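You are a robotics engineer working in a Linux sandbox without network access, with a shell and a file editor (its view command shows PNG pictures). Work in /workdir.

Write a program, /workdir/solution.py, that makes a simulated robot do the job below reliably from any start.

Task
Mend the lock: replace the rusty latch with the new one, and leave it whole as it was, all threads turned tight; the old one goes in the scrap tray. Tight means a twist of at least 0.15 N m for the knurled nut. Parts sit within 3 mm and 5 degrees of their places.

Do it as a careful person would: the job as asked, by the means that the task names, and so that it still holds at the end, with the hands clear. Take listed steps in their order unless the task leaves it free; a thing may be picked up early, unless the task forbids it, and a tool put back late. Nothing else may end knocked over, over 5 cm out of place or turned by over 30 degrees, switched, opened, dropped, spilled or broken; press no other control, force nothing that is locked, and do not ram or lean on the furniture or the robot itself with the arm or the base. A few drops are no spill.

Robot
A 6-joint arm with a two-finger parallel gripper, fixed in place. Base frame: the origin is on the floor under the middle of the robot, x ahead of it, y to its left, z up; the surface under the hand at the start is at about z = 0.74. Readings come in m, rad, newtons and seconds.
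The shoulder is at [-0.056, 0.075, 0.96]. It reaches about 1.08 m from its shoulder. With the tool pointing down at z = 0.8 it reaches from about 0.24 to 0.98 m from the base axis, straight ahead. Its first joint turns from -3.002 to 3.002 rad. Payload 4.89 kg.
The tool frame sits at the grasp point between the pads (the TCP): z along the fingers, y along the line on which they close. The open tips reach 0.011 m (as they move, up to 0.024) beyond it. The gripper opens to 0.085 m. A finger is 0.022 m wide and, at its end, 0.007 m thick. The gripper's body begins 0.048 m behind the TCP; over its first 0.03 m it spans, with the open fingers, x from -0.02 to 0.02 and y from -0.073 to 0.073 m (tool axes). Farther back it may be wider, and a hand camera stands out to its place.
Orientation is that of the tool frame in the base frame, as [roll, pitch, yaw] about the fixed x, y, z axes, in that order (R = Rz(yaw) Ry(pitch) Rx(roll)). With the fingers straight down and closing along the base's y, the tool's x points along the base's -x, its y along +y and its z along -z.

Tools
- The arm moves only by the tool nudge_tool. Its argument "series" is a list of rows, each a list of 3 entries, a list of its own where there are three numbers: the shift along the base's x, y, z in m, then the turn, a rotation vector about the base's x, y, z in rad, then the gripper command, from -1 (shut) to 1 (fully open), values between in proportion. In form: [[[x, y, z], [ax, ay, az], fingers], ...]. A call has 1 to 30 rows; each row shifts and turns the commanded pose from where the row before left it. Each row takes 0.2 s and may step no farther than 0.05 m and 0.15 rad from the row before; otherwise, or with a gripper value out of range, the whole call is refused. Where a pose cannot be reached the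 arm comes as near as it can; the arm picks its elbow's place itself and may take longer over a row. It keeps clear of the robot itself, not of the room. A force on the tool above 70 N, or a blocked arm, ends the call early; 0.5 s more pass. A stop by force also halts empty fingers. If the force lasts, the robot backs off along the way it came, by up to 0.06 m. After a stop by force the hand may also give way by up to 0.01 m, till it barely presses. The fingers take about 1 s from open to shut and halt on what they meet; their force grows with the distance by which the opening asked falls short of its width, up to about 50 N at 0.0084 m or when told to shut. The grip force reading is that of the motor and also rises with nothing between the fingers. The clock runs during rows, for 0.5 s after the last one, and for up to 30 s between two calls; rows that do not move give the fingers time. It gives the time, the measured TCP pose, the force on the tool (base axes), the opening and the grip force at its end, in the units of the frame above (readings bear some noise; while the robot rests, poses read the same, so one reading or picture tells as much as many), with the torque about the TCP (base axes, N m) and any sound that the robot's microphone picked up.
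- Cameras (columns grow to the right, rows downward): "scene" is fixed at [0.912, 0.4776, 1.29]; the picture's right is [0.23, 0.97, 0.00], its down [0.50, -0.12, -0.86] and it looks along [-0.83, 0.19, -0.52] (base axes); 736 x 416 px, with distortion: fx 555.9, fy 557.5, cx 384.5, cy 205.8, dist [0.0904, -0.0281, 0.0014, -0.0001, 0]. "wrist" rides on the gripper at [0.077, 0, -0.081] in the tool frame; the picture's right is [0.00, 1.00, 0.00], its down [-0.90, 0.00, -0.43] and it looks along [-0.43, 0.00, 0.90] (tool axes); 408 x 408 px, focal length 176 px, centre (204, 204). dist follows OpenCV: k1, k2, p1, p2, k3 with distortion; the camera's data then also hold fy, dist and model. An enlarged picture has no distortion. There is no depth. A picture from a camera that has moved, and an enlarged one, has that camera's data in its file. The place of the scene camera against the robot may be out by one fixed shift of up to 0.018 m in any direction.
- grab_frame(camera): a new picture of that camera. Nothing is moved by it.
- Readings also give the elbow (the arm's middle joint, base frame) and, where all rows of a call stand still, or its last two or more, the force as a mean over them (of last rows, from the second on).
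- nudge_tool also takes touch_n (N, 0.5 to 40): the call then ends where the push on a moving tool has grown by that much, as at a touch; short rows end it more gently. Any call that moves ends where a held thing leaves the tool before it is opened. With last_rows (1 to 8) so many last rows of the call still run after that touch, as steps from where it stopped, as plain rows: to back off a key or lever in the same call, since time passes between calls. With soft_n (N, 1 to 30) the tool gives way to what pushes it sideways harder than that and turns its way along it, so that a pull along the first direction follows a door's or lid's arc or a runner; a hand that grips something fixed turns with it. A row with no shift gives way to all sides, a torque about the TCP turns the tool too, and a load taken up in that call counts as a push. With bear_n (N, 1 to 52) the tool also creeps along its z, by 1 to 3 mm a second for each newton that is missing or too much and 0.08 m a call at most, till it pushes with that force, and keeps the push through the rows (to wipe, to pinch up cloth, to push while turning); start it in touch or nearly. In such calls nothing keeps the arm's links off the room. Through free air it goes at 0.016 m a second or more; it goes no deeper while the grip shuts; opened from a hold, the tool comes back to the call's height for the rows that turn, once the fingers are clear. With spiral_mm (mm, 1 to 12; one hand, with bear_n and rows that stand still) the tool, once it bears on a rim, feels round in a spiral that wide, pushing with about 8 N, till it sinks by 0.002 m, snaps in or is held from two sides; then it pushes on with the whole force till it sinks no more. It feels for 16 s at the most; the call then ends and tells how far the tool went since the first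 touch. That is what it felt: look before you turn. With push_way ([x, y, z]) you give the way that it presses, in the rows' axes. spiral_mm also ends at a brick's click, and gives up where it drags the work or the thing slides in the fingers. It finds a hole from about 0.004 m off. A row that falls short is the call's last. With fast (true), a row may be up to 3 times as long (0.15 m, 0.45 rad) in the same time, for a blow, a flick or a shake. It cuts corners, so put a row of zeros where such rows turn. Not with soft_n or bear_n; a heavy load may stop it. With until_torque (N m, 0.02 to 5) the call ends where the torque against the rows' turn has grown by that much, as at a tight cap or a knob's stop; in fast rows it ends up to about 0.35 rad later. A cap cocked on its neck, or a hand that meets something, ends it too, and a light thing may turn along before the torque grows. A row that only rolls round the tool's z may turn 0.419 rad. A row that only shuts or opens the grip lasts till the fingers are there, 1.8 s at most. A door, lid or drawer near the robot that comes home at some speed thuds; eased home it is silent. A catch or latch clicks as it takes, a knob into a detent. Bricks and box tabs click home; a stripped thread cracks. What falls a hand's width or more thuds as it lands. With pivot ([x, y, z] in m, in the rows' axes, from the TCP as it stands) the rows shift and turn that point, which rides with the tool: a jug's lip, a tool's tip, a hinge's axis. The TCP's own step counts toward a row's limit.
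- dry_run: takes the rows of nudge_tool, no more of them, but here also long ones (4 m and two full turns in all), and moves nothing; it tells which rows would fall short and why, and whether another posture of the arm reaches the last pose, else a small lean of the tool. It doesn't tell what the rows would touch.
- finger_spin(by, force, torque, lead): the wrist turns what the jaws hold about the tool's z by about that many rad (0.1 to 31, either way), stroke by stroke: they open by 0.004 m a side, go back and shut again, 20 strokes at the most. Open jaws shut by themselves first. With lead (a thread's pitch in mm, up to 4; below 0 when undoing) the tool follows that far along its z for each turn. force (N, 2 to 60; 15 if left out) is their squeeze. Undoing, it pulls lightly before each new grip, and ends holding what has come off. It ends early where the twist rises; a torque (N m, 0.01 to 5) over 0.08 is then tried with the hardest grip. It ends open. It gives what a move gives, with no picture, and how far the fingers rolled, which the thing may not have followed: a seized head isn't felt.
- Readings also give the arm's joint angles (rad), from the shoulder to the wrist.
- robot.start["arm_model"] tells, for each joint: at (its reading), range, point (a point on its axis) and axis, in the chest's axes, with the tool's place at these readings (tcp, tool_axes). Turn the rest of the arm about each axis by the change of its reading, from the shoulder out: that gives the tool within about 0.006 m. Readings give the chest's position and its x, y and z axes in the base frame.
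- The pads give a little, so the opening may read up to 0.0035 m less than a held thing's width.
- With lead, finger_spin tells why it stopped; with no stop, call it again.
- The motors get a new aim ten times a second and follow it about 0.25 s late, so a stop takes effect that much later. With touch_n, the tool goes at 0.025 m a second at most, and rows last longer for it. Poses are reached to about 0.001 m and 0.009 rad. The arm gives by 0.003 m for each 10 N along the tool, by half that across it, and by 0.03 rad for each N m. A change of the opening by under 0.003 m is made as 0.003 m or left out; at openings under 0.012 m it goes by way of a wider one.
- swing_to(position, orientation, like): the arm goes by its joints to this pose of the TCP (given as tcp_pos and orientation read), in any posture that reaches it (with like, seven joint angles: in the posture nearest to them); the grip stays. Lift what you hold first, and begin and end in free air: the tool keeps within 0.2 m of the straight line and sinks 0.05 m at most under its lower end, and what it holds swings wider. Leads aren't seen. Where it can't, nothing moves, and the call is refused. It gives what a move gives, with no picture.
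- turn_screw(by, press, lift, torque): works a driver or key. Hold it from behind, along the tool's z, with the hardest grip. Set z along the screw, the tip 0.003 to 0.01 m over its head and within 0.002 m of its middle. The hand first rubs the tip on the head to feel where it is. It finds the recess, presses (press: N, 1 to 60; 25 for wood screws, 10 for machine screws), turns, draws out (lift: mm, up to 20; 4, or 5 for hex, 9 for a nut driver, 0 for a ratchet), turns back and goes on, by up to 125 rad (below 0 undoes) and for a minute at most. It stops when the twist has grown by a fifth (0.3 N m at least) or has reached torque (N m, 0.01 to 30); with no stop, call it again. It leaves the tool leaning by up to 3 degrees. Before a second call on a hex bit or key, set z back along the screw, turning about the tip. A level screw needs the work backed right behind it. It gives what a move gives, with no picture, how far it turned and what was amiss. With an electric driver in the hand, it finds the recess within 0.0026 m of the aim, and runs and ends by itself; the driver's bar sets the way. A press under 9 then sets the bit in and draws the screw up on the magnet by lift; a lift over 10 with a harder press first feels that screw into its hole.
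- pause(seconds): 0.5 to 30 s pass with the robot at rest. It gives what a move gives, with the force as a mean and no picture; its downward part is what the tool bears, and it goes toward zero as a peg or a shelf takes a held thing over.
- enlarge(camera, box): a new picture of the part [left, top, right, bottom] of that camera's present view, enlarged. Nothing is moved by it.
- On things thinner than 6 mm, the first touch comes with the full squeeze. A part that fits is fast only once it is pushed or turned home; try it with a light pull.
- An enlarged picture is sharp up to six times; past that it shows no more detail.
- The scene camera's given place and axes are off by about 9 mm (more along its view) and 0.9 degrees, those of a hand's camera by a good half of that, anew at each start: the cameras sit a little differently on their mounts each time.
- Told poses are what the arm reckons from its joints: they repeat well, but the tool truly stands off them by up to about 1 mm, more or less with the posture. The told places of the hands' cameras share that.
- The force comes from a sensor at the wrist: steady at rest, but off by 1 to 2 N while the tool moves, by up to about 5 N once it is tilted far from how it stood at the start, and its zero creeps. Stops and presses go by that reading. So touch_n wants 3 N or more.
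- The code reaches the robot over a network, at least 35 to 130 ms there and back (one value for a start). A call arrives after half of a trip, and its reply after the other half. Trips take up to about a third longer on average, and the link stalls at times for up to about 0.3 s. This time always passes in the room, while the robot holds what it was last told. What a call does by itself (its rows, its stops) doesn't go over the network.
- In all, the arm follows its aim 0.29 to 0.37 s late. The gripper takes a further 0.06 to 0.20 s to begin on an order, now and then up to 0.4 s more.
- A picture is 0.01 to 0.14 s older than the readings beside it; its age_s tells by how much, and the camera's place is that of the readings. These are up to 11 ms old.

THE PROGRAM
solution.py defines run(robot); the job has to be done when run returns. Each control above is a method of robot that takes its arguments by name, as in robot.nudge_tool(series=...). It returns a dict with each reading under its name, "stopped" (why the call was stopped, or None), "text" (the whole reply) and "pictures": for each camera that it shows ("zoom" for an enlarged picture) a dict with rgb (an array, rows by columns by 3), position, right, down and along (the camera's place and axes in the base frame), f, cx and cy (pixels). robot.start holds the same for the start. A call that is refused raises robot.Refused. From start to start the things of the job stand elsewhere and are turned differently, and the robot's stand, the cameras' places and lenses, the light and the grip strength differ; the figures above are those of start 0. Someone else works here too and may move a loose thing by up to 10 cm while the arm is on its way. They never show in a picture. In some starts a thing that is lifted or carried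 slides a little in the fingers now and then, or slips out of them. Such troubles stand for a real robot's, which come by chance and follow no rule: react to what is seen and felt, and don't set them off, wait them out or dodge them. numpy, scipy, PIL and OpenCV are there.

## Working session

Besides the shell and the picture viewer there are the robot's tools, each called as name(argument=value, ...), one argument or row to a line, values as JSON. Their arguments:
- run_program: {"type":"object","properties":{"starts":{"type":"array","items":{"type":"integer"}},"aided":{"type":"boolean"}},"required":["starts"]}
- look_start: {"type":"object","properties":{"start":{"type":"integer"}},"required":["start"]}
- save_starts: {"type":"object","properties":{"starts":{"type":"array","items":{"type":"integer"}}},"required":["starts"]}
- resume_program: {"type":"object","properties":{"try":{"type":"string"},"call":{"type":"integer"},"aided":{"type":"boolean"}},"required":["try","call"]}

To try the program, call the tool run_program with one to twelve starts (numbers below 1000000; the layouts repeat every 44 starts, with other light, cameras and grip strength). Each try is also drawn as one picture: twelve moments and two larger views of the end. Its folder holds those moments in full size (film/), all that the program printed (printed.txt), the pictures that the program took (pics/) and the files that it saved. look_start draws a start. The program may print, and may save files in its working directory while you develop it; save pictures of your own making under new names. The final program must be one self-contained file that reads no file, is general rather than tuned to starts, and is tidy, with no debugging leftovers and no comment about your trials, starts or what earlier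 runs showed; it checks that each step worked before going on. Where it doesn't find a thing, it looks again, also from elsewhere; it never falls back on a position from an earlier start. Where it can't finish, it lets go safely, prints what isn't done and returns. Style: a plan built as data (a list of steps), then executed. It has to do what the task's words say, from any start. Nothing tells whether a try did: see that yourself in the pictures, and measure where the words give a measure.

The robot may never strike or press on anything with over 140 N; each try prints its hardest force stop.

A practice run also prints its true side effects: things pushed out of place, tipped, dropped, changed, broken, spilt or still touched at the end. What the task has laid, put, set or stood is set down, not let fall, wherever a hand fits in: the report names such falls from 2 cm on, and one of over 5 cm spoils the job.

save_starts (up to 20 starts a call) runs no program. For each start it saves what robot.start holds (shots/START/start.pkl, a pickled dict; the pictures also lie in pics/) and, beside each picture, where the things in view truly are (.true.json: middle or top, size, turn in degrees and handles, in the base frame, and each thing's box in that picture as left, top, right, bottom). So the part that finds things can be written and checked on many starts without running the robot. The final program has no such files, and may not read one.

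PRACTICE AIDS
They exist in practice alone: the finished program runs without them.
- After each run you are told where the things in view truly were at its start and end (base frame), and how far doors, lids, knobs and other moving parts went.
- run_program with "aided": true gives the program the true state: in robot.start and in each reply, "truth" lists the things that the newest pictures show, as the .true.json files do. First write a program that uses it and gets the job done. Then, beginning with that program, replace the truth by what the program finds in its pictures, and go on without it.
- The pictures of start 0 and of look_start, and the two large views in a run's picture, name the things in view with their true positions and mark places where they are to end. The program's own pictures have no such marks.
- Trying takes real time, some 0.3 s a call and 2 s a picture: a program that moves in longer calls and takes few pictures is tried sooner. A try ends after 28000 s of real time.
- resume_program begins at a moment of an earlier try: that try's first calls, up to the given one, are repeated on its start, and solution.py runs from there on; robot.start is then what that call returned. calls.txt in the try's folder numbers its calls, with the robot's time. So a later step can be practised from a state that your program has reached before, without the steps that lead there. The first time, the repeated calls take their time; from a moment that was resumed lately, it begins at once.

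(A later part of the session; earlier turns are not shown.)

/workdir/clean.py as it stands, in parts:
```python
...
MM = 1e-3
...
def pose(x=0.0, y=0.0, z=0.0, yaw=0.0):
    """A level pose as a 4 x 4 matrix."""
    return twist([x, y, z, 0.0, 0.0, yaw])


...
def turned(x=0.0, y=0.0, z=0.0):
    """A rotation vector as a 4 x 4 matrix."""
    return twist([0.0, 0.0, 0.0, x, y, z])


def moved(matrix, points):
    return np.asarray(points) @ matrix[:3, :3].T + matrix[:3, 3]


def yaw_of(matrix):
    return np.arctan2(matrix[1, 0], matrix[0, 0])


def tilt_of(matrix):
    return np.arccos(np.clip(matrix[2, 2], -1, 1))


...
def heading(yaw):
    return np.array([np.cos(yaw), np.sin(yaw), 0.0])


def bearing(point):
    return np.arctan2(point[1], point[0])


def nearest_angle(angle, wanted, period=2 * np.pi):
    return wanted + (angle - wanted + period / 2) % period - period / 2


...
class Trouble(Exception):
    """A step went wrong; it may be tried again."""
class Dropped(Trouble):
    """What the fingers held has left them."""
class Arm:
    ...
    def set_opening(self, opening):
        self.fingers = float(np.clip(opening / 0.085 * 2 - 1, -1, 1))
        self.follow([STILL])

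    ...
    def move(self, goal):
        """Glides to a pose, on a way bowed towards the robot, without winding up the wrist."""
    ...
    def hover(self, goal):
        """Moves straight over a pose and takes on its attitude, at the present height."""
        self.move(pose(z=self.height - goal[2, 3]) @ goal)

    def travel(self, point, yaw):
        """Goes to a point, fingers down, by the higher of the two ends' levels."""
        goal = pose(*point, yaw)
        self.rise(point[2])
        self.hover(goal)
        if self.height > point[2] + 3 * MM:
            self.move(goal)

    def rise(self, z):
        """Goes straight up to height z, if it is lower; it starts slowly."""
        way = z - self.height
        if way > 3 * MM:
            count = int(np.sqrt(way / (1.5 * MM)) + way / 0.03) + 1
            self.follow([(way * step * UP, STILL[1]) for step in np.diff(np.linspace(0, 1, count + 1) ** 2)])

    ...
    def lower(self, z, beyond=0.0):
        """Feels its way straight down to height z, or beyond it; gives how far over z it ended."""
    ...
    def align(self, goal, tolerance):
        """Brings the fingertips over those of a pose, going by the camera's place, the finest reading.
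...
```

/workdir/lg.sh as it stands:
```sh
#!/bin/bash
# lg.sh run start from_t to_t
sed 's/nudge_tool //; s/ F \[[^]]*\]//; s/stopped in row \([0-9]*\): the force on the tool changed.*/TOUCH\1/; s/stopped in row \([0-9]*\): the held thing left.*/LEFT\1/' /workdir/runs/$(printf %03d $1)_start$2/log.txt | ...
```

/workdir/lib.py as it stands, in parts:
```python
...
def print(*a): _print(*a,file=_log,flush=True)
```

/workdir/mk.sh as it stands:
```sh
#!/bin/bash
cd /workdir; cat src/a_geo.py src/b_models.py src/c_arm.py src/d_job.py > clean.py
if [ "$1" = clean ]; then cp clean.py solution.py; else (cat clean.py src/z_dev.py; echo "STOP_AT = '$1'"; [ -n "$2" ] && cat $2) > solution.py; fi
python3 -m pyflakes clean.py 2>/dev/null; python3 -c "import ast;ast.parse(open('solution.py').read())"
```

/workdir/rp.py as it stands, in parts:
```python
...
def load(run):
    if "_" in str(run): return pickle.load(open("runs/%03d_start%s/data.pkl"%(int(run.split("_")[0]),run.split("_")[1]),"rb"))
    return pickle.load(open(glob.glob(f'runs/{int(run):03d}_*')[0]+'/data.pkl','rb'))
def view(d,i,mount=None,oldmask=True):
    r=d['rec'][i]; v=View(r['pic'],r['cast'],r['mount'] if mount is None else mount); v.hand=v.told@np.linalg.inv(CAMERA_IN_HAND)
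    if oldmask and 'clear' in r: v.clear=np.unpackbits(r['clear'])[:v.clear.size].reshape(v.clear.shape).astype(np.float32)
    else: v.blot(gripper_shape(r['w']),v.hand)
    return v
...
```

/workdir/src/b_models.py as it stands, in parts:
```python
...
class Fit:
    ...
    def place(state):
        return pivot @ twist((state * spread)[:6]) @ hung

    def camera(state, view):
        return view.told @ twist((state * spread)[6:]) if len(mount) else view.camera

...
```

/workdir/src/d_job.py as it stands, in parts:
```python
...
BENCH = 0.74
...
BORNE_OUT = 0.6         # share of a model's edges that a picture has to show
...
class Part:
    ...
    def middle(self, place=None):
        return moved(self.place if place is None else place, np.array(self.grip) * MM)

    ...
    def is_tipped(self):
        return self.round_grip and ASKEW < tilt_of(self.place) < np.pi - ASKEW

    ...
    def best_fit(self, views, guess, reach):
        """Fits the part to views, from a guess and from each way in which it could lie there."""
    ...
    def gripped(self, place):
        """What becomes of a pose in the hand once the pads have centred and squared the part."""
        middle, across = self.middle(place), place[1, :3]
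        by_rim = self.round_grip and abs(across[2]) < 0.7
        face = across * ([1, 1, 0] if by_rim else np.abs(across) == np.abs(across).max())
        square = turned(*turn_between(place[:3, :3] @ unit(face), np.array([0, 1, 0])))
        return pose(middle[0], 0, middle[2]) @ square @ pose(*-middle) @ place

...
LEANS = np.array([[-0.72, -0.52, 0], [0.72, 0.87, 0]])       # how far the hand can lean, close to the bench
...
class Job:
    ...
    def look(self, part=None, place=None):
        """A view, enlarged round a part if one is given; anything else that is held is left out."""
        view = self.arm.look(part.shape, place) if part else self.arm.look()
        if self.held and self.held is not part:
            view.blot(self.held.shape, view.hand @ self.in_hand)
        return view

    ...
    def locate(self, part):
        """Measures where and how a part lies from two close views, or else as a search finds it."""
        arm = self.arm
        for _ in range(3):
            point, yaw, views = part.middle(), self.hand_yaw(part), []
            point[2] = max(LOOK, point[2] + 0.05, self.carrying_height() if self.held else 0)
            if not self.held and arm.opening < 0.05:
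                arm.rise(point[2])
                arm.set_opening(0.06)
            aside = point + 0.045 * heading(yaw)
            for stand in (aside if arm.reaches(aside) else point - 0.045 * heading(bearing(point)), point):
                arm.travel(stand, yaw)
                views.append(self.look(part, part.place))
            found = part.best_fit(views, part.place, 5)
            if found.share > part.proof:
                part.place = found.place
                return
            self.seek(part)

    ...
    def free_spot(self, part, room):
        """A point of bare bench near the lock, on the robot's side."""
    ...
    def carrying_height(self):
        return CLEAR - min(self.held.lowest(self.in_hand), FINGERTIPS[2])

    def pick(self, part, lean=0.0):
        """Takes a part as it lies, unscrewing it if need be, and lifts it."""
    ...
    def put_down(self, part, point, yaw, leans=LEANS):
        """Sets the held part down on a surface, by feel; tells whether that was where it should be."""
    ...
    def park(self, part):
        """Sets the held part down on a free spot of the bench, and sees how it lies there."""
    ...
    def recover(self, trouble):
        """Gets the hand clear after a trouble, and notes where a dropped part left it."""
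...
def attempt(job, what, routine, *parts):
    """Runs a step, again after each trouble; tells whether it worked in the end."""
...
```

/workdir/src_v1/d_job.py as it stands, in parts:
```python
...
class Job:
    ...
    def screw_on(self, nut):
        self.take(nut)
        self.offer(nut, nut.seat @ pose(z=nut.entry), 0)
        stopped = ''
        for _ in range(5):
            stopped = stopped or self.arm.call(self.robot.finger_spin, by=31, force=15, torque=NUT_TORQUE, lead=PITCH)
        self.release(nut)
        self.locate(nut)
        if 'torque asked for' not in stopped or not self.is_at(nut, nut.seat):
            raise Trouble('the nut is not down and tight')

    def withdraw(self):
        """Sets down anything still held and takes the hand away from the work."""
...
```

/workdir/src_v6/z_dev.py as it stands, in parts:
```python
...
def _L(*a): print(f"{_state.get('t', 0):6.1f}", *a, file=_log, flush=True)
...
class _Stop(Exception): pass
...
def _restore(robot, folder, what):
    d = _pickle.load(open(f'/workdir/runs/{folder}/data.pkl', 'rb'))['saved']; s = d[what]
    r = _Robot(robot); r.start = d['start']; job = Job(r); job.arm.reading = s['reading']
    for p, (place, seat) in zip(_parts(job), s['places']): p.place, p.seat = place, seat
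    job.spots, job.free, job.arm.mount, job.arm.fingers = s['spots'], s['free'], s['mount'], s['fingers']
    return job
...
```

```bash
cd /workdir; ./lg.sh 54 132 1020 1230 | grep -vE "search|align" | cut -c1-165 | head -50
```

```text
1023.5 28 [354.1 610.7 795.9] w 0.0356 
1025.5 30 [354. 611. 780.8] w 0.0356 TOUCH7
1026.7 31 [353.9 611.1 780.8] w 0.0356 TOUCH3
1026.7 TROUBLE something is in the way of the fingers at the nut
1038.2 fit#9 locate nut [13, 14] 0.80 (346.0 610.9 751.0 | 90.7 0.3 88.3) T[0.352, 0.611, 0.75] -92.0 90
1045.8 41 [353.3 607.3 794.9] w 0.0276 
1048.8 43 [353.2 608.1 768.9] w 0.0276 
1051.7 45 [353.8 607.9 777.3] w 0.0133 
1057.8 fit#10 inspect nut [16] 0.91 (339.3 497.8 824.7 | 90.0 -0.3 145.7) hand (1.8 6.6 -16.1 | 90.0 -0.0 0.2) T[0.341, 0.504, 0.823] -36.0 90
1064.3 50 [342.8 502.1 768.6] w 0.0133 TOUCH24
1086.3 fit#11 locate nut [17, 18] 0.94 (337.0 498.0 750.6 | 90.8 1.1 146.1) T[0.34, 0.504, 0.75] -34.0 90
1089.5 fit#12 locate nut [19, 20] 0.92 (337.1 498.0 750.6 | 90.8 2.1 146.4) T[0.34, 0.504, 0.75] -34.0 90
1097.0 66 [341.7 504.8 795.9] w 0.0364 
1101.4 70 [340.6 504.6 767.5] w 0.0364 
1104.1 72 [340.6 504.6 777. ] w 0.0221 
1105.8 73 [340.5 504.6 803.7] w 0.0 LEFT6
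1105.8 TROUBLE it left the fingers
1108.4 74 pause [340.5 504.6 803.8] w 0.0 
1124.6 fit#13 locate nut [23, 24] 0.00 (340.9 505.2 740.2 | 0.2 -0.1 146.3) T[0.362, 0.53, 0.75] -122.0 90
1129.9 fit#14 spot nut [26] 0.80 (367.9 526.3 751.6 | 90.9 0.2 -121.8) T[0.362, 0.53, 0.75] -122.0 90
1131.9 fit#15 confirm nut [26, 27] 0.90 (368.0 526.2 751.9 | 91.3 0.3 -121.5) T[0.362, 0.53, 0.75] -122.0 90
1140.1 fit#16 locate nut [28, 29] 0.89 (368.3 526.2 750.1 | 91.1 -0.7 -122.1) T[0.362, 0.53, 0.75] -122.0 90
1148.0 97 [361.7 531. 793.4] w 0.0364 
1153.5 103 [361.3 530.1 768.6] w 0.0364 
1156.3 105 [361.3 529.8 777. ] w 0.0221 
1160.0 fit#17 inspect nut [33] 0.96 (371.8 503.7 821.9 | 91.0 -0.5 -124.6) hand (7.7 -0.0 -17.8 | 91.1 -0.6 -90.3) T[0.365, 0.508, 0.822] -124.0 90
1171.9 110 [365.1 508.5 763.9] w 0.0221 TOUCH24
1187.1 fit#18 locate nut [34, 35] 1.00 (359.4 514.2 740.1 | -1.6 -0.1 -124.3) T[0.359, 0.514, 0.746] -88.0 0
1194.3 fit#19 locate nut [36, 37] 1.00 (359.2 513.9 740.6 | -1.3 -1.5 -124.2) T[0.359, 0.514, 0.746] -88.0 0
1202.0 125 [359.3 513.2 793.2] w 0.0364 
1207.5 131 [358.7 514.4 767.2] w 0.0364 
1210.3 133 [358.5 514.5 775.5] w 0.0208 
1215.6 fit#20 inspect nut [41] 0.97 (450.2 696.9 811.8 | -0.3 -0.6 -122.4) hand (-0.1 0.2 -26.6 | -0.0 -0.9 -179.5) T[0.45, 0.697, 0.818] -86.0 1
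1219.4 138 [450.6 698. 821.2] w 0.0208 
1223.7 144 [449.3 696.8 817. ] w 0.0208 TOUCH6
1227.3 146 [449.4 696.7 816.9] w 0.0208 TOUCH6
```

```bash
cd /workdir; python3 - <<'E'
from rp import *
d=load('53_132'); v=view(d,4); L=d['saved']['get the hand clear']['places'][0][0]
for name,px,z in (('left',(29,143),.758),('bottom',(187,357),.758),('edge top',(285,5),.758),('edge right',(405,240),.758),('br1',(80,123),.760),('br2',(196,54),.760),('br3',(215,91),.760)):
    ray=v.camera[:3,:3]@np.r_[(np.array(px)-v.centre)/v.focal,1]; p=v.camera[:3,3]+ray*(z-v.camera[2,3])/ray[2]
    print(name,moved(np.linalg.inv(L),p)*1e3)
E
cat > d9.py <<'E'
def _lay(job, nut, where, yaw, axis, level=BENCH):
    """sets the nut on its side with its axis along a heading; the fingers close along the hand's y"""
    arm = job.arm
    job.locate(nut)
    if not nut.is_tipped(): print('nut is not on its side'); raise _Stop()
    rel = nearest_angle(axis - yaw, 0); a = bearing(nut.place[:3, 2])
    hy = a - rel; flip = abs(nearest_angle(hy - bearing(nut.place[:3, 3]), 0)) > np.pi / 2
    rim = abs(np.cos(rel)) > .7; off = (9 if rim else 4) * MM
    mid = nut.middle(); g = pose(*(mid + off * heading(hy)), hy + np.pi * flip) @ pose(z=.024 - .0058)
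    arm.set_opening(.04); arm.hover(g); arm.lower(g[2, 3] + .026); arm.align(g, .7 * MM); arm.lower(g[2, 3]); arm.set_opening(0)
    job.held, job.in_hand = nut, nut.gripped(np.linalg.inv(arm.hand) @ nut.place); arm.rise(job.carrying_height())
    ok = job.put_down(nut, np.r_[where, level], yaw + np.pi * flip, LEANS * 0)
    arm.look(); _L('LAID', ok, np.round((where - job.lock.place[:2, 3]) * 1e3), [(t['centre'], t['yaw'], t['tilt']) for t in _state['truth'] or [] if 'nut' in t['name'] and t['tilt'] > 20])
def _free(job, nut):
    def out():
        job.pick(nut); 
        if not job.put_down(nut, job.free_spot(nut, .11), yaw_of(job.arm.hand), LEANS * 0): raise Trouble('put')
        job.locate(nut)
    return attempt(job, 'free', out)
def scenario(robot):
    job = _restore(robot, '053_start132', 'screw the second nut tight'); nut = job.nuts[1]; L = job.lock.place[:2, 3]
    job.arm.reading = robot.start; job.arm.fingers = -1.0; job.held = nut; job.in_hand = pose(0, 0, -0.026)
    job.recover(Dropped('drill')); nut.place = pose(.346, .611, .751, np.pi / 2) @ turned(x=np.pi / 2); nut.misses = 1
    _free(job, nut); S, W = -np.pi / 2, np.pi
    for off, yaw, axis, level in CASES(job):
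        try: _lay(job, nut, L + np.array(off) * MM, yaw, axis, level)
        except Dropped as e: job.recover(e); _L('drill slip')
        print(off, _free(job, nut))
    attempt(job, 'screw', job.screw_on, nut); attempt(job, 'clear', job.withdraw)
def CASES(job):
    S, W, N, E = -np.pi / 2, np.pi, np.pi / 2, 0.
    T = job.tray.place; t = yaw_of(T) + np.pi / 2; t = t if heading(t) @ (job.lock.place - T)[:3, 3] > 0 else t + np.pi
    rel = lambda d: (T[:3, 3] + d * MM * heading(t) - job.lock.place[:3, 3])[:2] / MM
    return [((0, -72 - 8), S, S, BENCH), ((0, -72 - 8), S, N, BENCH), ((10, -72 - 12.5), S, E, BENCH),
            ((-78 - 9, 0), W, E, BENCH), (rel(50 + 12), t, t + np.pi / 2, BENCH), (rel(50 + 7.5), t, t + np.pi, BENCH),
            (rel(44 - 14), t + np.pi, t + np.pi / 2, BENCH + .004)]
E
./mk.sh '' d9.py
```

```text
left [ 58.4  -69.27 -24.  ]
bottom [ 57.54  69.24 -24.  ]
edge top [-70.39 -61.44 -24.  ]
edge right [-72.56  64.5  -24.  ]
br1 [ 32.09 -64.99 -22.  ]
br2 [-28.32 -63.79 -22.  ]
br3 [-27.56 -46.25 -22.  ]
```

```bash
cd /workdir; python3 - <<'E'
s=open('d9.py').read()
s=s.replace("((0, -72 - 8), S, S, BENCH), ((0, -72 - 8), S, N, BENCH), ((10, -72 - 12.5), S, E, BENCH),","((0, -78), S, S, BENCH), ((0, -78), S, N, BENCH), ((10, -82.5), S, E, BENCH), ((-45, -56), S, E, .758), ((-45, -52), S, N, .758),").replace("(-78 - 9, 0)","(-80, 0)")
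open('d9.py','w').write(s)
E
./mk.sh '' d9.py
```

```text
(no output)
```

resume_program(
  try="053_start132",
  call=307,
  aided=true,
)

```text
start 132: the program ran to its end; ended at 2373 s after 847 calls; force stops 0; side effects: none; picture: runs/055_start132/film.png
truly, at the start (base frame, m): new latch middle [0.25, 0.624, 0.748], turned -95.0 degrees; lock cover middle [0.405, 0.7, 0.794], turned 0.0 degrees; knurled nut middle [0.358, 0.672, 0.791], turned 0.0 degrees; knurled nut middle [0.449, 0.697, 0.791], turned 0.0 degrees; rusty latch middle [0.426, 0.719, 0.769], turned 0.0 degrees; scrap tray top [0.054, 0.583, 0.744], turned -46.0 degrees; scrap tray middle [0.054, 0.583, 0.751], turned -46.0 degrees
truly, at the end (base frame, m): 
(0, -78) True
Trouble while trying to free: something is in the way of the fingers at the nut
(0, -78) True
Trouble while trying to free: something is in the way of the fingers at the nut
(10, -82.5) True
Trouble while trying to free: something is in the way of the fingers at the nut
(-45, -56) True
Trouble while trying to free: the nut is nowhere to be seen
Trouble while trying to free: the nut is nowhere to be seen
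Trouble while trying to free: the nut is nowhere to be seen
Trouble while trying to free: something is in the way of the fingers at the nut
(-45, -52) True
(-80, 0) True
Trouble while trying to free: something is in the way of the fingers at the nut
[-306.79925518  -73.61625703] True
[-310.02423463  -76.75464954] True
nut is not on its side
```

```bash
cd /workdir; ./lg.sh 55 132 | grep -E "LAID|TROUBLE|locate|confirm|slip" | cut -c1-140 | awk '/LAID/{n++} n>=5' | head -40; ./lg.sh 55 132 | awk '/LAID/{n++} n==5' | grep -E "search|spot" | head -24 | cut -c1-120
```

```text
2130.2 LAID False [-80. 0.] [([0.326, 0.7, 0.823], 90.0, 90)]
2158.3 fit#223 locate nut [328, 329] 0.89 (447.4 521.5 752.3 | 90.1 2.7 90.7) T[0.453, 0.522, 0.75] 90.0 90
2161.7 fit#224 locate nut [330, 331] 0.86 (447.3 522.0 752.1 | 90.2 3.2 89.8) T[0.453, 0.522, 0.75] 90.0 90
2201.1 LAID True [-307. -74.] [([0.102, 0.627, 0.75], -135.0, 90)]
2217.5 fit#226 locate nut [335, 336] 0.86 (107.8 622.9 750.7 | 90.9 0.4 -134.7) T[0.102, 0.627, 0.75] -135.0 90
2229.6 TROUBLE something is in the way of the fingers at the nut
2240.9 fit#227 locate nut [339, 340] 0.80 (108.2 623.4 748.4 | 91.6 1.0 -136.0) T[0.102, 0.627, 0.75] -135.0 90
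2282.6 fit#229 locate nut [343, 344] 0.83 (468.9 511.6 751.3 | 90.7 1.6 -136.0) T[0.464, 0.517, 0.75] -136.0 90
2286.3 fit#230 locate nut [345, 346] 0.86 (468.5 512.1 751.9 | 90.2 -3.0 -136.1) T[0.464, 0.517, 0.75] -136.0 90
2309.5 TROUBLE it left the fingers
2314.9 drill slip
2322.8 fit#231 locate nut [348, 349] 0.00 (468.0 511.2 739.2 | -0.1 0.0 -135.8) 
2330.2 fit#233 confirm nut [351, 352] 0.93 (418.0 506.9 753.3 | 179.0 -0.2 -0.0) 
2334.8 fit#234 locate nut [353, 354] 0.91 (418.0 507.1 753.4 | 178.2 0.6 -0.1) 
2369.0 fit#236 locate nut [357, 358] 0.89 (435.6 516.4 753.7 | 179.3 0.9 -0.1) 
2372.5 fit#237 locate nut [359, 360] 0.90 (435.5 516.6 753.6 | 178.2 0.7 -0.2) 
```

```bash
cd /workdir; ./lg.sh 55 132 | grep -E "LAID|TROUBLE|locate|confirm|slip" | cut -c1-140 | awk '/LAID/{n++} n==3||n==4' | head -30;  ./lg.sh 55 132 | grep -E "spot nut" | awk '{for(i=1;i<=NF;i++) if($i ~ /^[01]\.[0-9][0-9]$/){s=$i; break}; if(s>=0.66) print}' | cut -c1-130 | head -30
```

```text
1453.5 LAID True [-45. -56.] [([0.361, 0.641, 0.768], 90.0, 90)]
1461.5 fit#40 locate nut [79, 80] 0.95 (355.5 640.6 769.3 | 89.8 -4.0 91.3) T[0.361, 0.641, 0.768] 90.0 90
1469.2 TROUBLE something is in the way of the fingers at the nut
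1479.9 fit#41 locate nut [81, 82] 0.75 (354.8 641.5 763.9 | 92.8 2.5 91.3) T[0.361, 0.641, 0.768] 90.0 90
1522.2 fit#43 locate nut [86, 87] 0.78 (476.0 521.5 750.7 | 90.9 3.2 91.2) T[0.482, 0.522, 0.75] 90.0 90
1525.6 fit#44 locate nut [88, 89] 0.89 (476.7 522.1 752.9 | 89.9 3.2 90.6) T[0.482, 0.522, 0.75] 90.0 90
1566.1 LAID True [-45. -52.] [([0.361, 0.647, 0.768], 180.0, 90)]
1579.0 fit#46 locate nut [94, 95] 0.65 (362.2 640.7 768.8 | 89.9 3.5 -179.6) T[0.361, 0.647, 0.768] 180.0 90
1656.5 TROUBLE the nut is nowhere to be seen
1671.4 fit#83 locate nut [142, 143] 0.64 (362.3 640.6 768.5 | 90.0 3.4 -179.6) T[0.361, 0.647, 0.768] 180.0 90
1749.3 TROUBLE the nut is nowhere to be seen
1764.0 fit#120 locate nut [190, 191] 0.64 (362.1 640.7 768.7 | 90.2 3.5 -179.7) T[0.361, 0.647, 0.768] 180.0 90
1810.9 fit#144 confirm nut [220, 221] 0.77 (361.2 639.1 770.9 | 92.0 0.4 179.4) T[0.361, 0.647, 0.768] 180.0 90
1824.2 fit#145 locate nut [222, 223] 0.67 (362.2 641.3 770.4 | 89.1 1.9 -179.8) T[0.361, 0.647, 0.768] 180.0 90
1901.0 TROUBLE the nut is nowhere to be seen
1915.6 fit#182 locate nut [270, 271] 0.58 (362.1 640.7 769.0 | 90.3 2.0 -179.7) T[0.361, 0.647, 0.768] 180.0 90
1932.1 fit#188 confirm nut [277, 278] 0.86 (361.9 640.5 769.7 | 90.4 -0.1 -178.7) T[0.361, 0.647, 0.768] 180.0 90
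1943.9 fit#189 locate nut [279, 280] 0.65 (362.3 640.9 769.4 | 89.4 2.1 -179.6) T[0.361, 0.647, 0.768] 180.0 90
1981.6 fit#208 confirm nut [302, 303] 0.75 (362.1 640.6 768.0 | 91.0 -0.7 -177.6) T[0.361, 0.647, 0.768] 180.0 90
1994.0 fit#209 locate nut [304, 305] 0.67 (362.2 640.8 768.8 | 89.9 2.2 -179.3) T[0.361, 0.647, 0.768] 180.0 90
2011.4 fit#216 confirm nut [312, 313] 0.86 (362.0 640.6 769.2 | 90.3 1.9 -178.8) T[0.361, 0.647, 0.768] 180.0 90
2030.2 TROUBLE something is in the way of the fingers at the nut
2046.0 fit#217 locate nut [315, 316] 0.84 (362.0 640.4 769.9 | 90.9 3.3 -178.7) T[0.361, 0.647, 0.768] 180.0 90
2089.9 fit#219 locate nut [320, 321] 0.88 (463.7 513.7 750.4 | 90.9 2.0 -178.6) T[0.463, 0.52, 0.75] -179.0 90
2093.3 fit#220 locate nut [322, 323] 0.83 (463.8 513.5 750.4 | 90.9 2.7 -178.5) T[0.463, 0.52, 0.75] -179.0 90
1084.7 fit#9 spot nut [17] 0.66 (390.5 653.5 748.9 | 94.6 0.2 -91.9) T[0.358, 0.672, 0.791] 164.0 0
1092.1 fit#12 spot nut [21] 0.82 (550.9 619.5 753.3 | 90.9 0.0 37.4) T[0.555, 0.615, 0.75] 38.0 90
1325.3 fit#27 spot nut [54] 0.89 (411.1 617.5 747.7 | 92.2 -0.3 85.0) T[0.417, 0.617, 0.75] 85.0 90
1367.9 fit#33 spot nut [65] 0.85 (411.0 617.3 748.1 | 91.4 -1.2 85.7) T[0.417, 0.617, 0.75] 85.0 90
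1619.4 fit#66 spot nut [120] 0.70 (296.9 928.9 725.8 | -6.9 -3.3 0.3) T[0.358, 0.672, 0.791] 164.0 0
1625.2 fit#69 spot nut [124] 0.69 (371.1 674.2 745.6 | 86.6 -0.5 -1.8) T[0.361, 0.647, 0.768] 180.0 90
1691.2 fit#93 spot nut [155] 0.66 (390.1 647.5 757.2 | 97.7 -0.1 -90.5) T[0.361, 0.647, 0.768] 180.0 90
1710.3 fit#103 spot nut [168] 0.73 (297.3 928.3 726.5 | -6.2 -4.0 0.3) T[0.358, 0.672, 0.791] 164.0 0
1716.1 fit#106 spot nut [172] 0.68 (372.3 668.2 752.6 | 178.1 1.7 -0.0) T[0.361, 0.647, 0.768] 180.0 90
1808.6 fit#143 spot nut [220] 0.84 (366.6 649.8 758.1 | 90.2 -1.1 -178.7) T[0.361, 0.647, 0.768] 180.0 90
1843.9 fit#156 spot nut [236] 0.66 (390.2 647.5 757.4 | 97.3 -0.3 -90.4) T[0.361, 0.647, 0.768] 180.0 90
1862.8 fit#165 spot nut [248] 0.67 (294.1 938.8 711.8 | -4.8 -2.2 0.3) T[0.358, 0.672, 0.791] 164.0 0
1868.6 fit#168 spot nut [252] 0.70 (371.5 659.6 745.2 | 92.2 -0.3 -179.7) T[0.361, 0.647, 0.768] 180.0 90
1927.5 fit#187 spot nut [277] 0.88 (362.0 640.7 769.1 | 90.0 -0.6 -178.8) T[0.361, 0.647, 0.768] 180.0 90
1964.0 fit#198 spot nut [291] 0.68 (384.0 642.8 801.7 | 96.0 0.1 -89.4) T[0.358, 0.672, 0.791] 164.0 0
1964.0 fit#200 spot nut [293] 0.67 (390.3 647.6 757.4 | 98.7 -0.3 -91.7) T[0.361, 0.647, 0.768] 180.0 90
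1979.0 fit#207 spot nut [302] 0.85 (361.3 643.7 762.7 | 89.5 0.0 -177.4) T[0.361, 0.647, 0.768] 180.0 90
2005.8 fit#215 spot nut [312] 0.89 (361.9 640.4 770.0 | 89.8 0.9 -179.1) T[0.361, 0.647, 0.768] 180.0 90
2328.2 fit#232 spot nut [351] 0.92 (417.9 507.1 751.5 | 179.5 0.7 -0.0) 
```

```bash
cd /workdir; grep -ho '"name": "parts board"[^}]*' shots/*/pics/*.true.json | head -2; python3 - <<'E'
p='src/d_job.py'; s=open(p).read()
a="""            found = part.best_fit(views, part.place, 5)
            if found.share > part.proof:
"""
b="""            found = part.best_fit(views, part.place, 5)
            known = np.linalg.norm(part.middle(found.place) - part.middle()) < 4 * MM and part.misses < 3
            if found.share > (BORNE_OUT if known else part.proof):
"""
assert s.count(a)==1; open(p,'w').write(s.replace(a,b))
E
python3 - <<'E'
import pickle,glob
for f in glob.glob('/workdir/runs/055_start132/data.pkl'):
    d=pickle.load(open(f,'rb'))
    for r in d['rec']:
        t=[t for t in r['truth'] or [] if t['name'] in('parts board','leaflet')]
        if len(t)==2: print([(x['name'],x['centre'],x['size'],x['yaw'],x['foot_top_z']) for x in t]); break
E
```

```text
[('leaflet', [0.186, 0.936, 0.873], [0.42, 0.193, 0.265], 20.0, [0.74, 1.005]), ('parts board', [0.655, 0.74, 0.767], [0.26, 0.23, 0.054], 0.0, [0.74, 0.794])]
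```

```bash
cd /workdir; python3 - <<'E'
s=open('d9.py').read()
i=s.index("    return [((0, -78)")
s=s[:i]+"    return [(rel(44 - 14), t + np.pi, t + np.pi / 2, BENCH + .004), ((107.5, -45), W, N, BENCH), ((111.5, -45), W, E, BENCH), ((-45, -52), S, N, .758), ((-81, 10), W, E, BENCH)]\n"
s=s.replace("    if not nut.is_tipped(): print('nut is not on its side'); raise _Stop()\n","""    for _ in range(5):
        if nut.is_tipped(): break
        job.pick(nut, LEANS[0, 1] if tilt_of(nut.place) > 2 else 0)
        if tilt_of(job.in_hand) > 1: job.park(nut)
        else:
            p = job.free_spot(nut, .11); arm.travel(np.r_[p[:2], job.carrying_height()], bearing(p) + np.pi / 2); arm.move(pose(z=-.03) @ arm.hand @ turned(y=.87)); arm.set_opening(.04); job.recover(Dropped('tip')); job.locate(nut)
    else: print('nut is not on its side'); raise _Stop()
""")
open('d9.py','w').write(s)
E
./mk.sh '' d9.py
```

```text
(no output)
```

resume_program(
  try="053_start132",
  call=307,
  aided=true,
)

```text
start 132: the program crashed; ended at 1430 s after 275 calls; force stops 0; side effects: lock nut on the floor; picture: runs/056_start132/film.png
truly, at the start (base frame, m): new latch middle [0.25, 0.624, 0.748], turned -95.0 degrees; lock cover middle [0.405, 0.7, 0.794], turned 0.0 degrees; knurled nut middle [0.358, 0.672, 0.791], turned 0.0 degrees; knurled nut middle [0.449, 0.697, 0.791], turned 0.0 degrees; rusty latch middle [0.426, 0.719, 0.769], turned 0.0 degrees; scrap tray top [0.054, 0.583, 0.744], turned -46.0 degrees; scrap tray middle [0.054, 0.583, 0.751], turned -46.0 degrees
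truly, at the end (base frame, m): new latch middle [0.425, 0.719, 0.769], turned 0.0 degrees; lock cover middle [0.404, 0.7, 0.794], turned 0.0 degrees; knurled nut middle [0.358, 0.672, 0.791], turned 164.0 degrees; knurled nut middle [0.753, 0.263, 0.006], turned -145.0 degrees; rusty latch middle [0.055, 0.588, 0.752], turned 134.0 degrees; scrap tray top [0.054, 0.583, 0.744], turned -46.0 degrees; scrap tray middle [0.054, 0.583, 0.751], turned -46.0 degrees
Trouble while trying to free: something is in the way of the fingers at the nut
[-329.73244239  -95.93371487] True
(107.5, -45) True
Traceback (most recent call last):
  File "solution.py", line 1293, in run
    try: scenario(robot)
         ~~~~~~~~^^^^^^^
  File "solution.py", line 1329, in scenario
    try: _lay(job, nut, L + np.array(off) * MM, yaw, axis, level)
         ~~~~^^^^^^^^^^^^^^^^^^^^^^^^^^^^^^^^^^^^^^^^^^^^^^^^^^^^
  File "solution.py", line 1307, in _lay
    p = job.free_spot(nut, .11); arm.travel(np.r_[p[:2], job.carrying_height()], bearing(p) + np.pi / 2); arm.move(pose(z=-.03) @ arm.hand @ turned(y=.87)); arm.set_opening(.04); job.recover(Dropped('tip')); job.locate(nut)
                                                                                                                                                                                                                ~~~~~~~~~~^^^^^
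  File "solution.py", line 835, in locate
    self.seek(part)
    ~~~~~~~~~^^^^^^
  File "solution.py", line 815, in seek
    raise Trouble(f'the {part.name} is nowhere to be seen')
<run_path>.Trouble: the nut is nowhere to be seen
```

```bash
cd /workdir; ./lg.sh 56 132 | grep -E "LAID|TROUBLE|locate|confirm|slip|inspect|LEFT" | cut -c1-150 | awk '/LAID/{n++} n>=1' | head -32
```

```text
1079.9 LAID True [-330. -96.] [([0.079, 0.605, 0.754], 44.0, 90)]
1096.2 fit#5 locate nut [13, 14] 0.83 (84.1 600.5 755.3 | 89.9 -3.0 -136.1) T[0.079, 0.605, 0.754] 44.0 90
1108.5 TROUBLE something is in the way of the fingers at the nut
1120.2 fit#6 locate nut [17, 18] 0.81 (84.7 600.4 754.5 | 91.7 -0.6 -135.5) T[0.079, 0.605, 0.754] 44.0 90
1140.5 fit#7 inspect nut [20] 0.82 (471.9 517.0 819.4 | 90.1 -0.7 -135.7) hand (5.1 -6.4 -20.4 | 90.0 -0.7 179.8) T[0.465, 0.52, 0.822] 42.0 91
1161.3 fit#8 locate nut [21, 22] 0.82 (471.0 512.1 750.4 | 90.9 -2.8 -136.2) T[0.466, 0.517, 0.75] 44.0 90
1165.5 fit#9 locate nut [23, 24] 0.87 (470.9 512.4 750.5 | 90.8 1.9 -136.3) T[0.466, 0.517, 0.75] 44.0 90
1187.6 105 [495.8 628.3 840.5] w 0.0 LEFT8
1187.6 TROUBLE it left the fingers
1192.6 drill slip
1197.1 fit#10 locate nut [26, 27] 0.00 (497.3 627.9 740.2 | -0.0 -0.1 -173.5) T[0.506, 0.535, 0.746] 140.0 0
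1206.6 fit#12 confirm nut [29, 30] 1.00 (506.6 535.0 741.6 | 1.6 1.5 0.1) T[0.506, 0.535, 0.746] 140.0 0
1211.6 fit#13 locate nut [31, 32] 1.00 (506.7 534.6 740.1 | 0.5 2.4 0.1) T[0.506, 0.535, 0.746] 140.0 0
1230.6 fit#14 inspect nut [35] 0.97 (466.2 520.0 811.3 | -1.0 0.8 0.1) hand (0.4 0.2 -25.8 | -0.8 0.8 -46.3) T[0.466, 0.52, 0.818] 140.0 0
1247.3 fit#15 locate nut [36, 37] 1.00 (466.4 519.7 739.7 | -0.8 1.4 0.1) T[0.466, 0.52, 0.746] 140.0 0
1250.7 fit#16 locate nut [38, 39] 1.00 (466.1 519.4 740.6 | -0.7 2.1 0.1) T[0.466, 0.52, 0.746] 140.0 0
1254.1 fit#17 locate nut [40, 41] 1.00 (466.3 519.6 739.9 | -0.6 1.5 0.2) T[0.466, 0.52, 0.746] 140.0 0
1283.9 TROUBLE tip
1299.2 fit#18 locate nut [44, 45] 0.00 (454.4 518.9 742.2 | -0.1 -0.1 78.6) T[0.533, 0.466, 0.746] 115.0 0
1306.6 fit#20 confirm nut [47, 48] 1.00 (534.0 465.5 740.4 | 0.0 1.2 0.0) T[0.533, 0.466, 0.746] 115.0 0
1312.1 fit#21 locate nut [49, 50] 1.00 (533.8 465.0 740.3 | -1.2 1.7 0.1) T[0.533, 0.466, 0.746] 115.0 0
1315.3 fit#22 locate nut [51, 52] 1.00 (533.4 464.9 740.7 | -1.1 2.2 0.1) T[0.533, 0.466, 0.746] 115.0 0
1346.2 TROUBLE tip
1361.0 fit#23 locate nut [55, 56] 0.00 (465.7 520.7 738.6 | -0.0 0.0 83.1) T[0.358, 0.672, 0.791] 164.0 0
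```

```bash
cd /workdir && ls && cat mk.sh && awk 'length>120' src/[a-d]*.py; wc -l src/*.py; ./mk.sh clean; python3 -m pyflakes solution.py; wc -l solution.py
```

```text
aided.py
body.py
cal0.py
clean.py
d1.py
d2.py
d3.py
d4.py
d5.py
d6.py
d7.py
d8.py
d9.py
dims.py
dims2.py
drill_fp.py
drill_lib.py
drops.py
dump.py
ev.py
ev2.py
ev3.py
ev4.py
ev5.py
ev6.py
ev7.py
geo.py
ins.py
lg.sh
lib.py
m1.py
mg.py
mk.sh
mont.py
ort.py
pics
reg.py
rp.py
runs
shots
solution.py
src
src_v1
src_v2
src_v3
src_v4
src_v5
src_v6
st.py
start0
summ.py
summ2.py
t_scene.py
t_scene2.py
t_ways.py
v2.py
vis.py
#!/bin/bash
cd /workdir; cat src/a_geo.py src/b_models.py src/c_arm.py src/d_job.py > clean.py
if [ "$1" = clean ]; then cp clean.py solution.py; else (cat clean.py src/z_dev.py; echo "STOP_AT = '$1'"; [ -n "$2" ] && cat $2) > solution.py; fi
python3 -m pyflakes clean.py 2>/dev/null; python3 -c "import ast;ast.parse(open('solution.py').read())"
  151 src/a_geo.py
  284 src/b_models.py
  173 src/c_arm.py
  597 src/d_job.py
   91 src/z_dev.py
 1296 total
1205 solution.py
python3.13: No module named pyflakes
```

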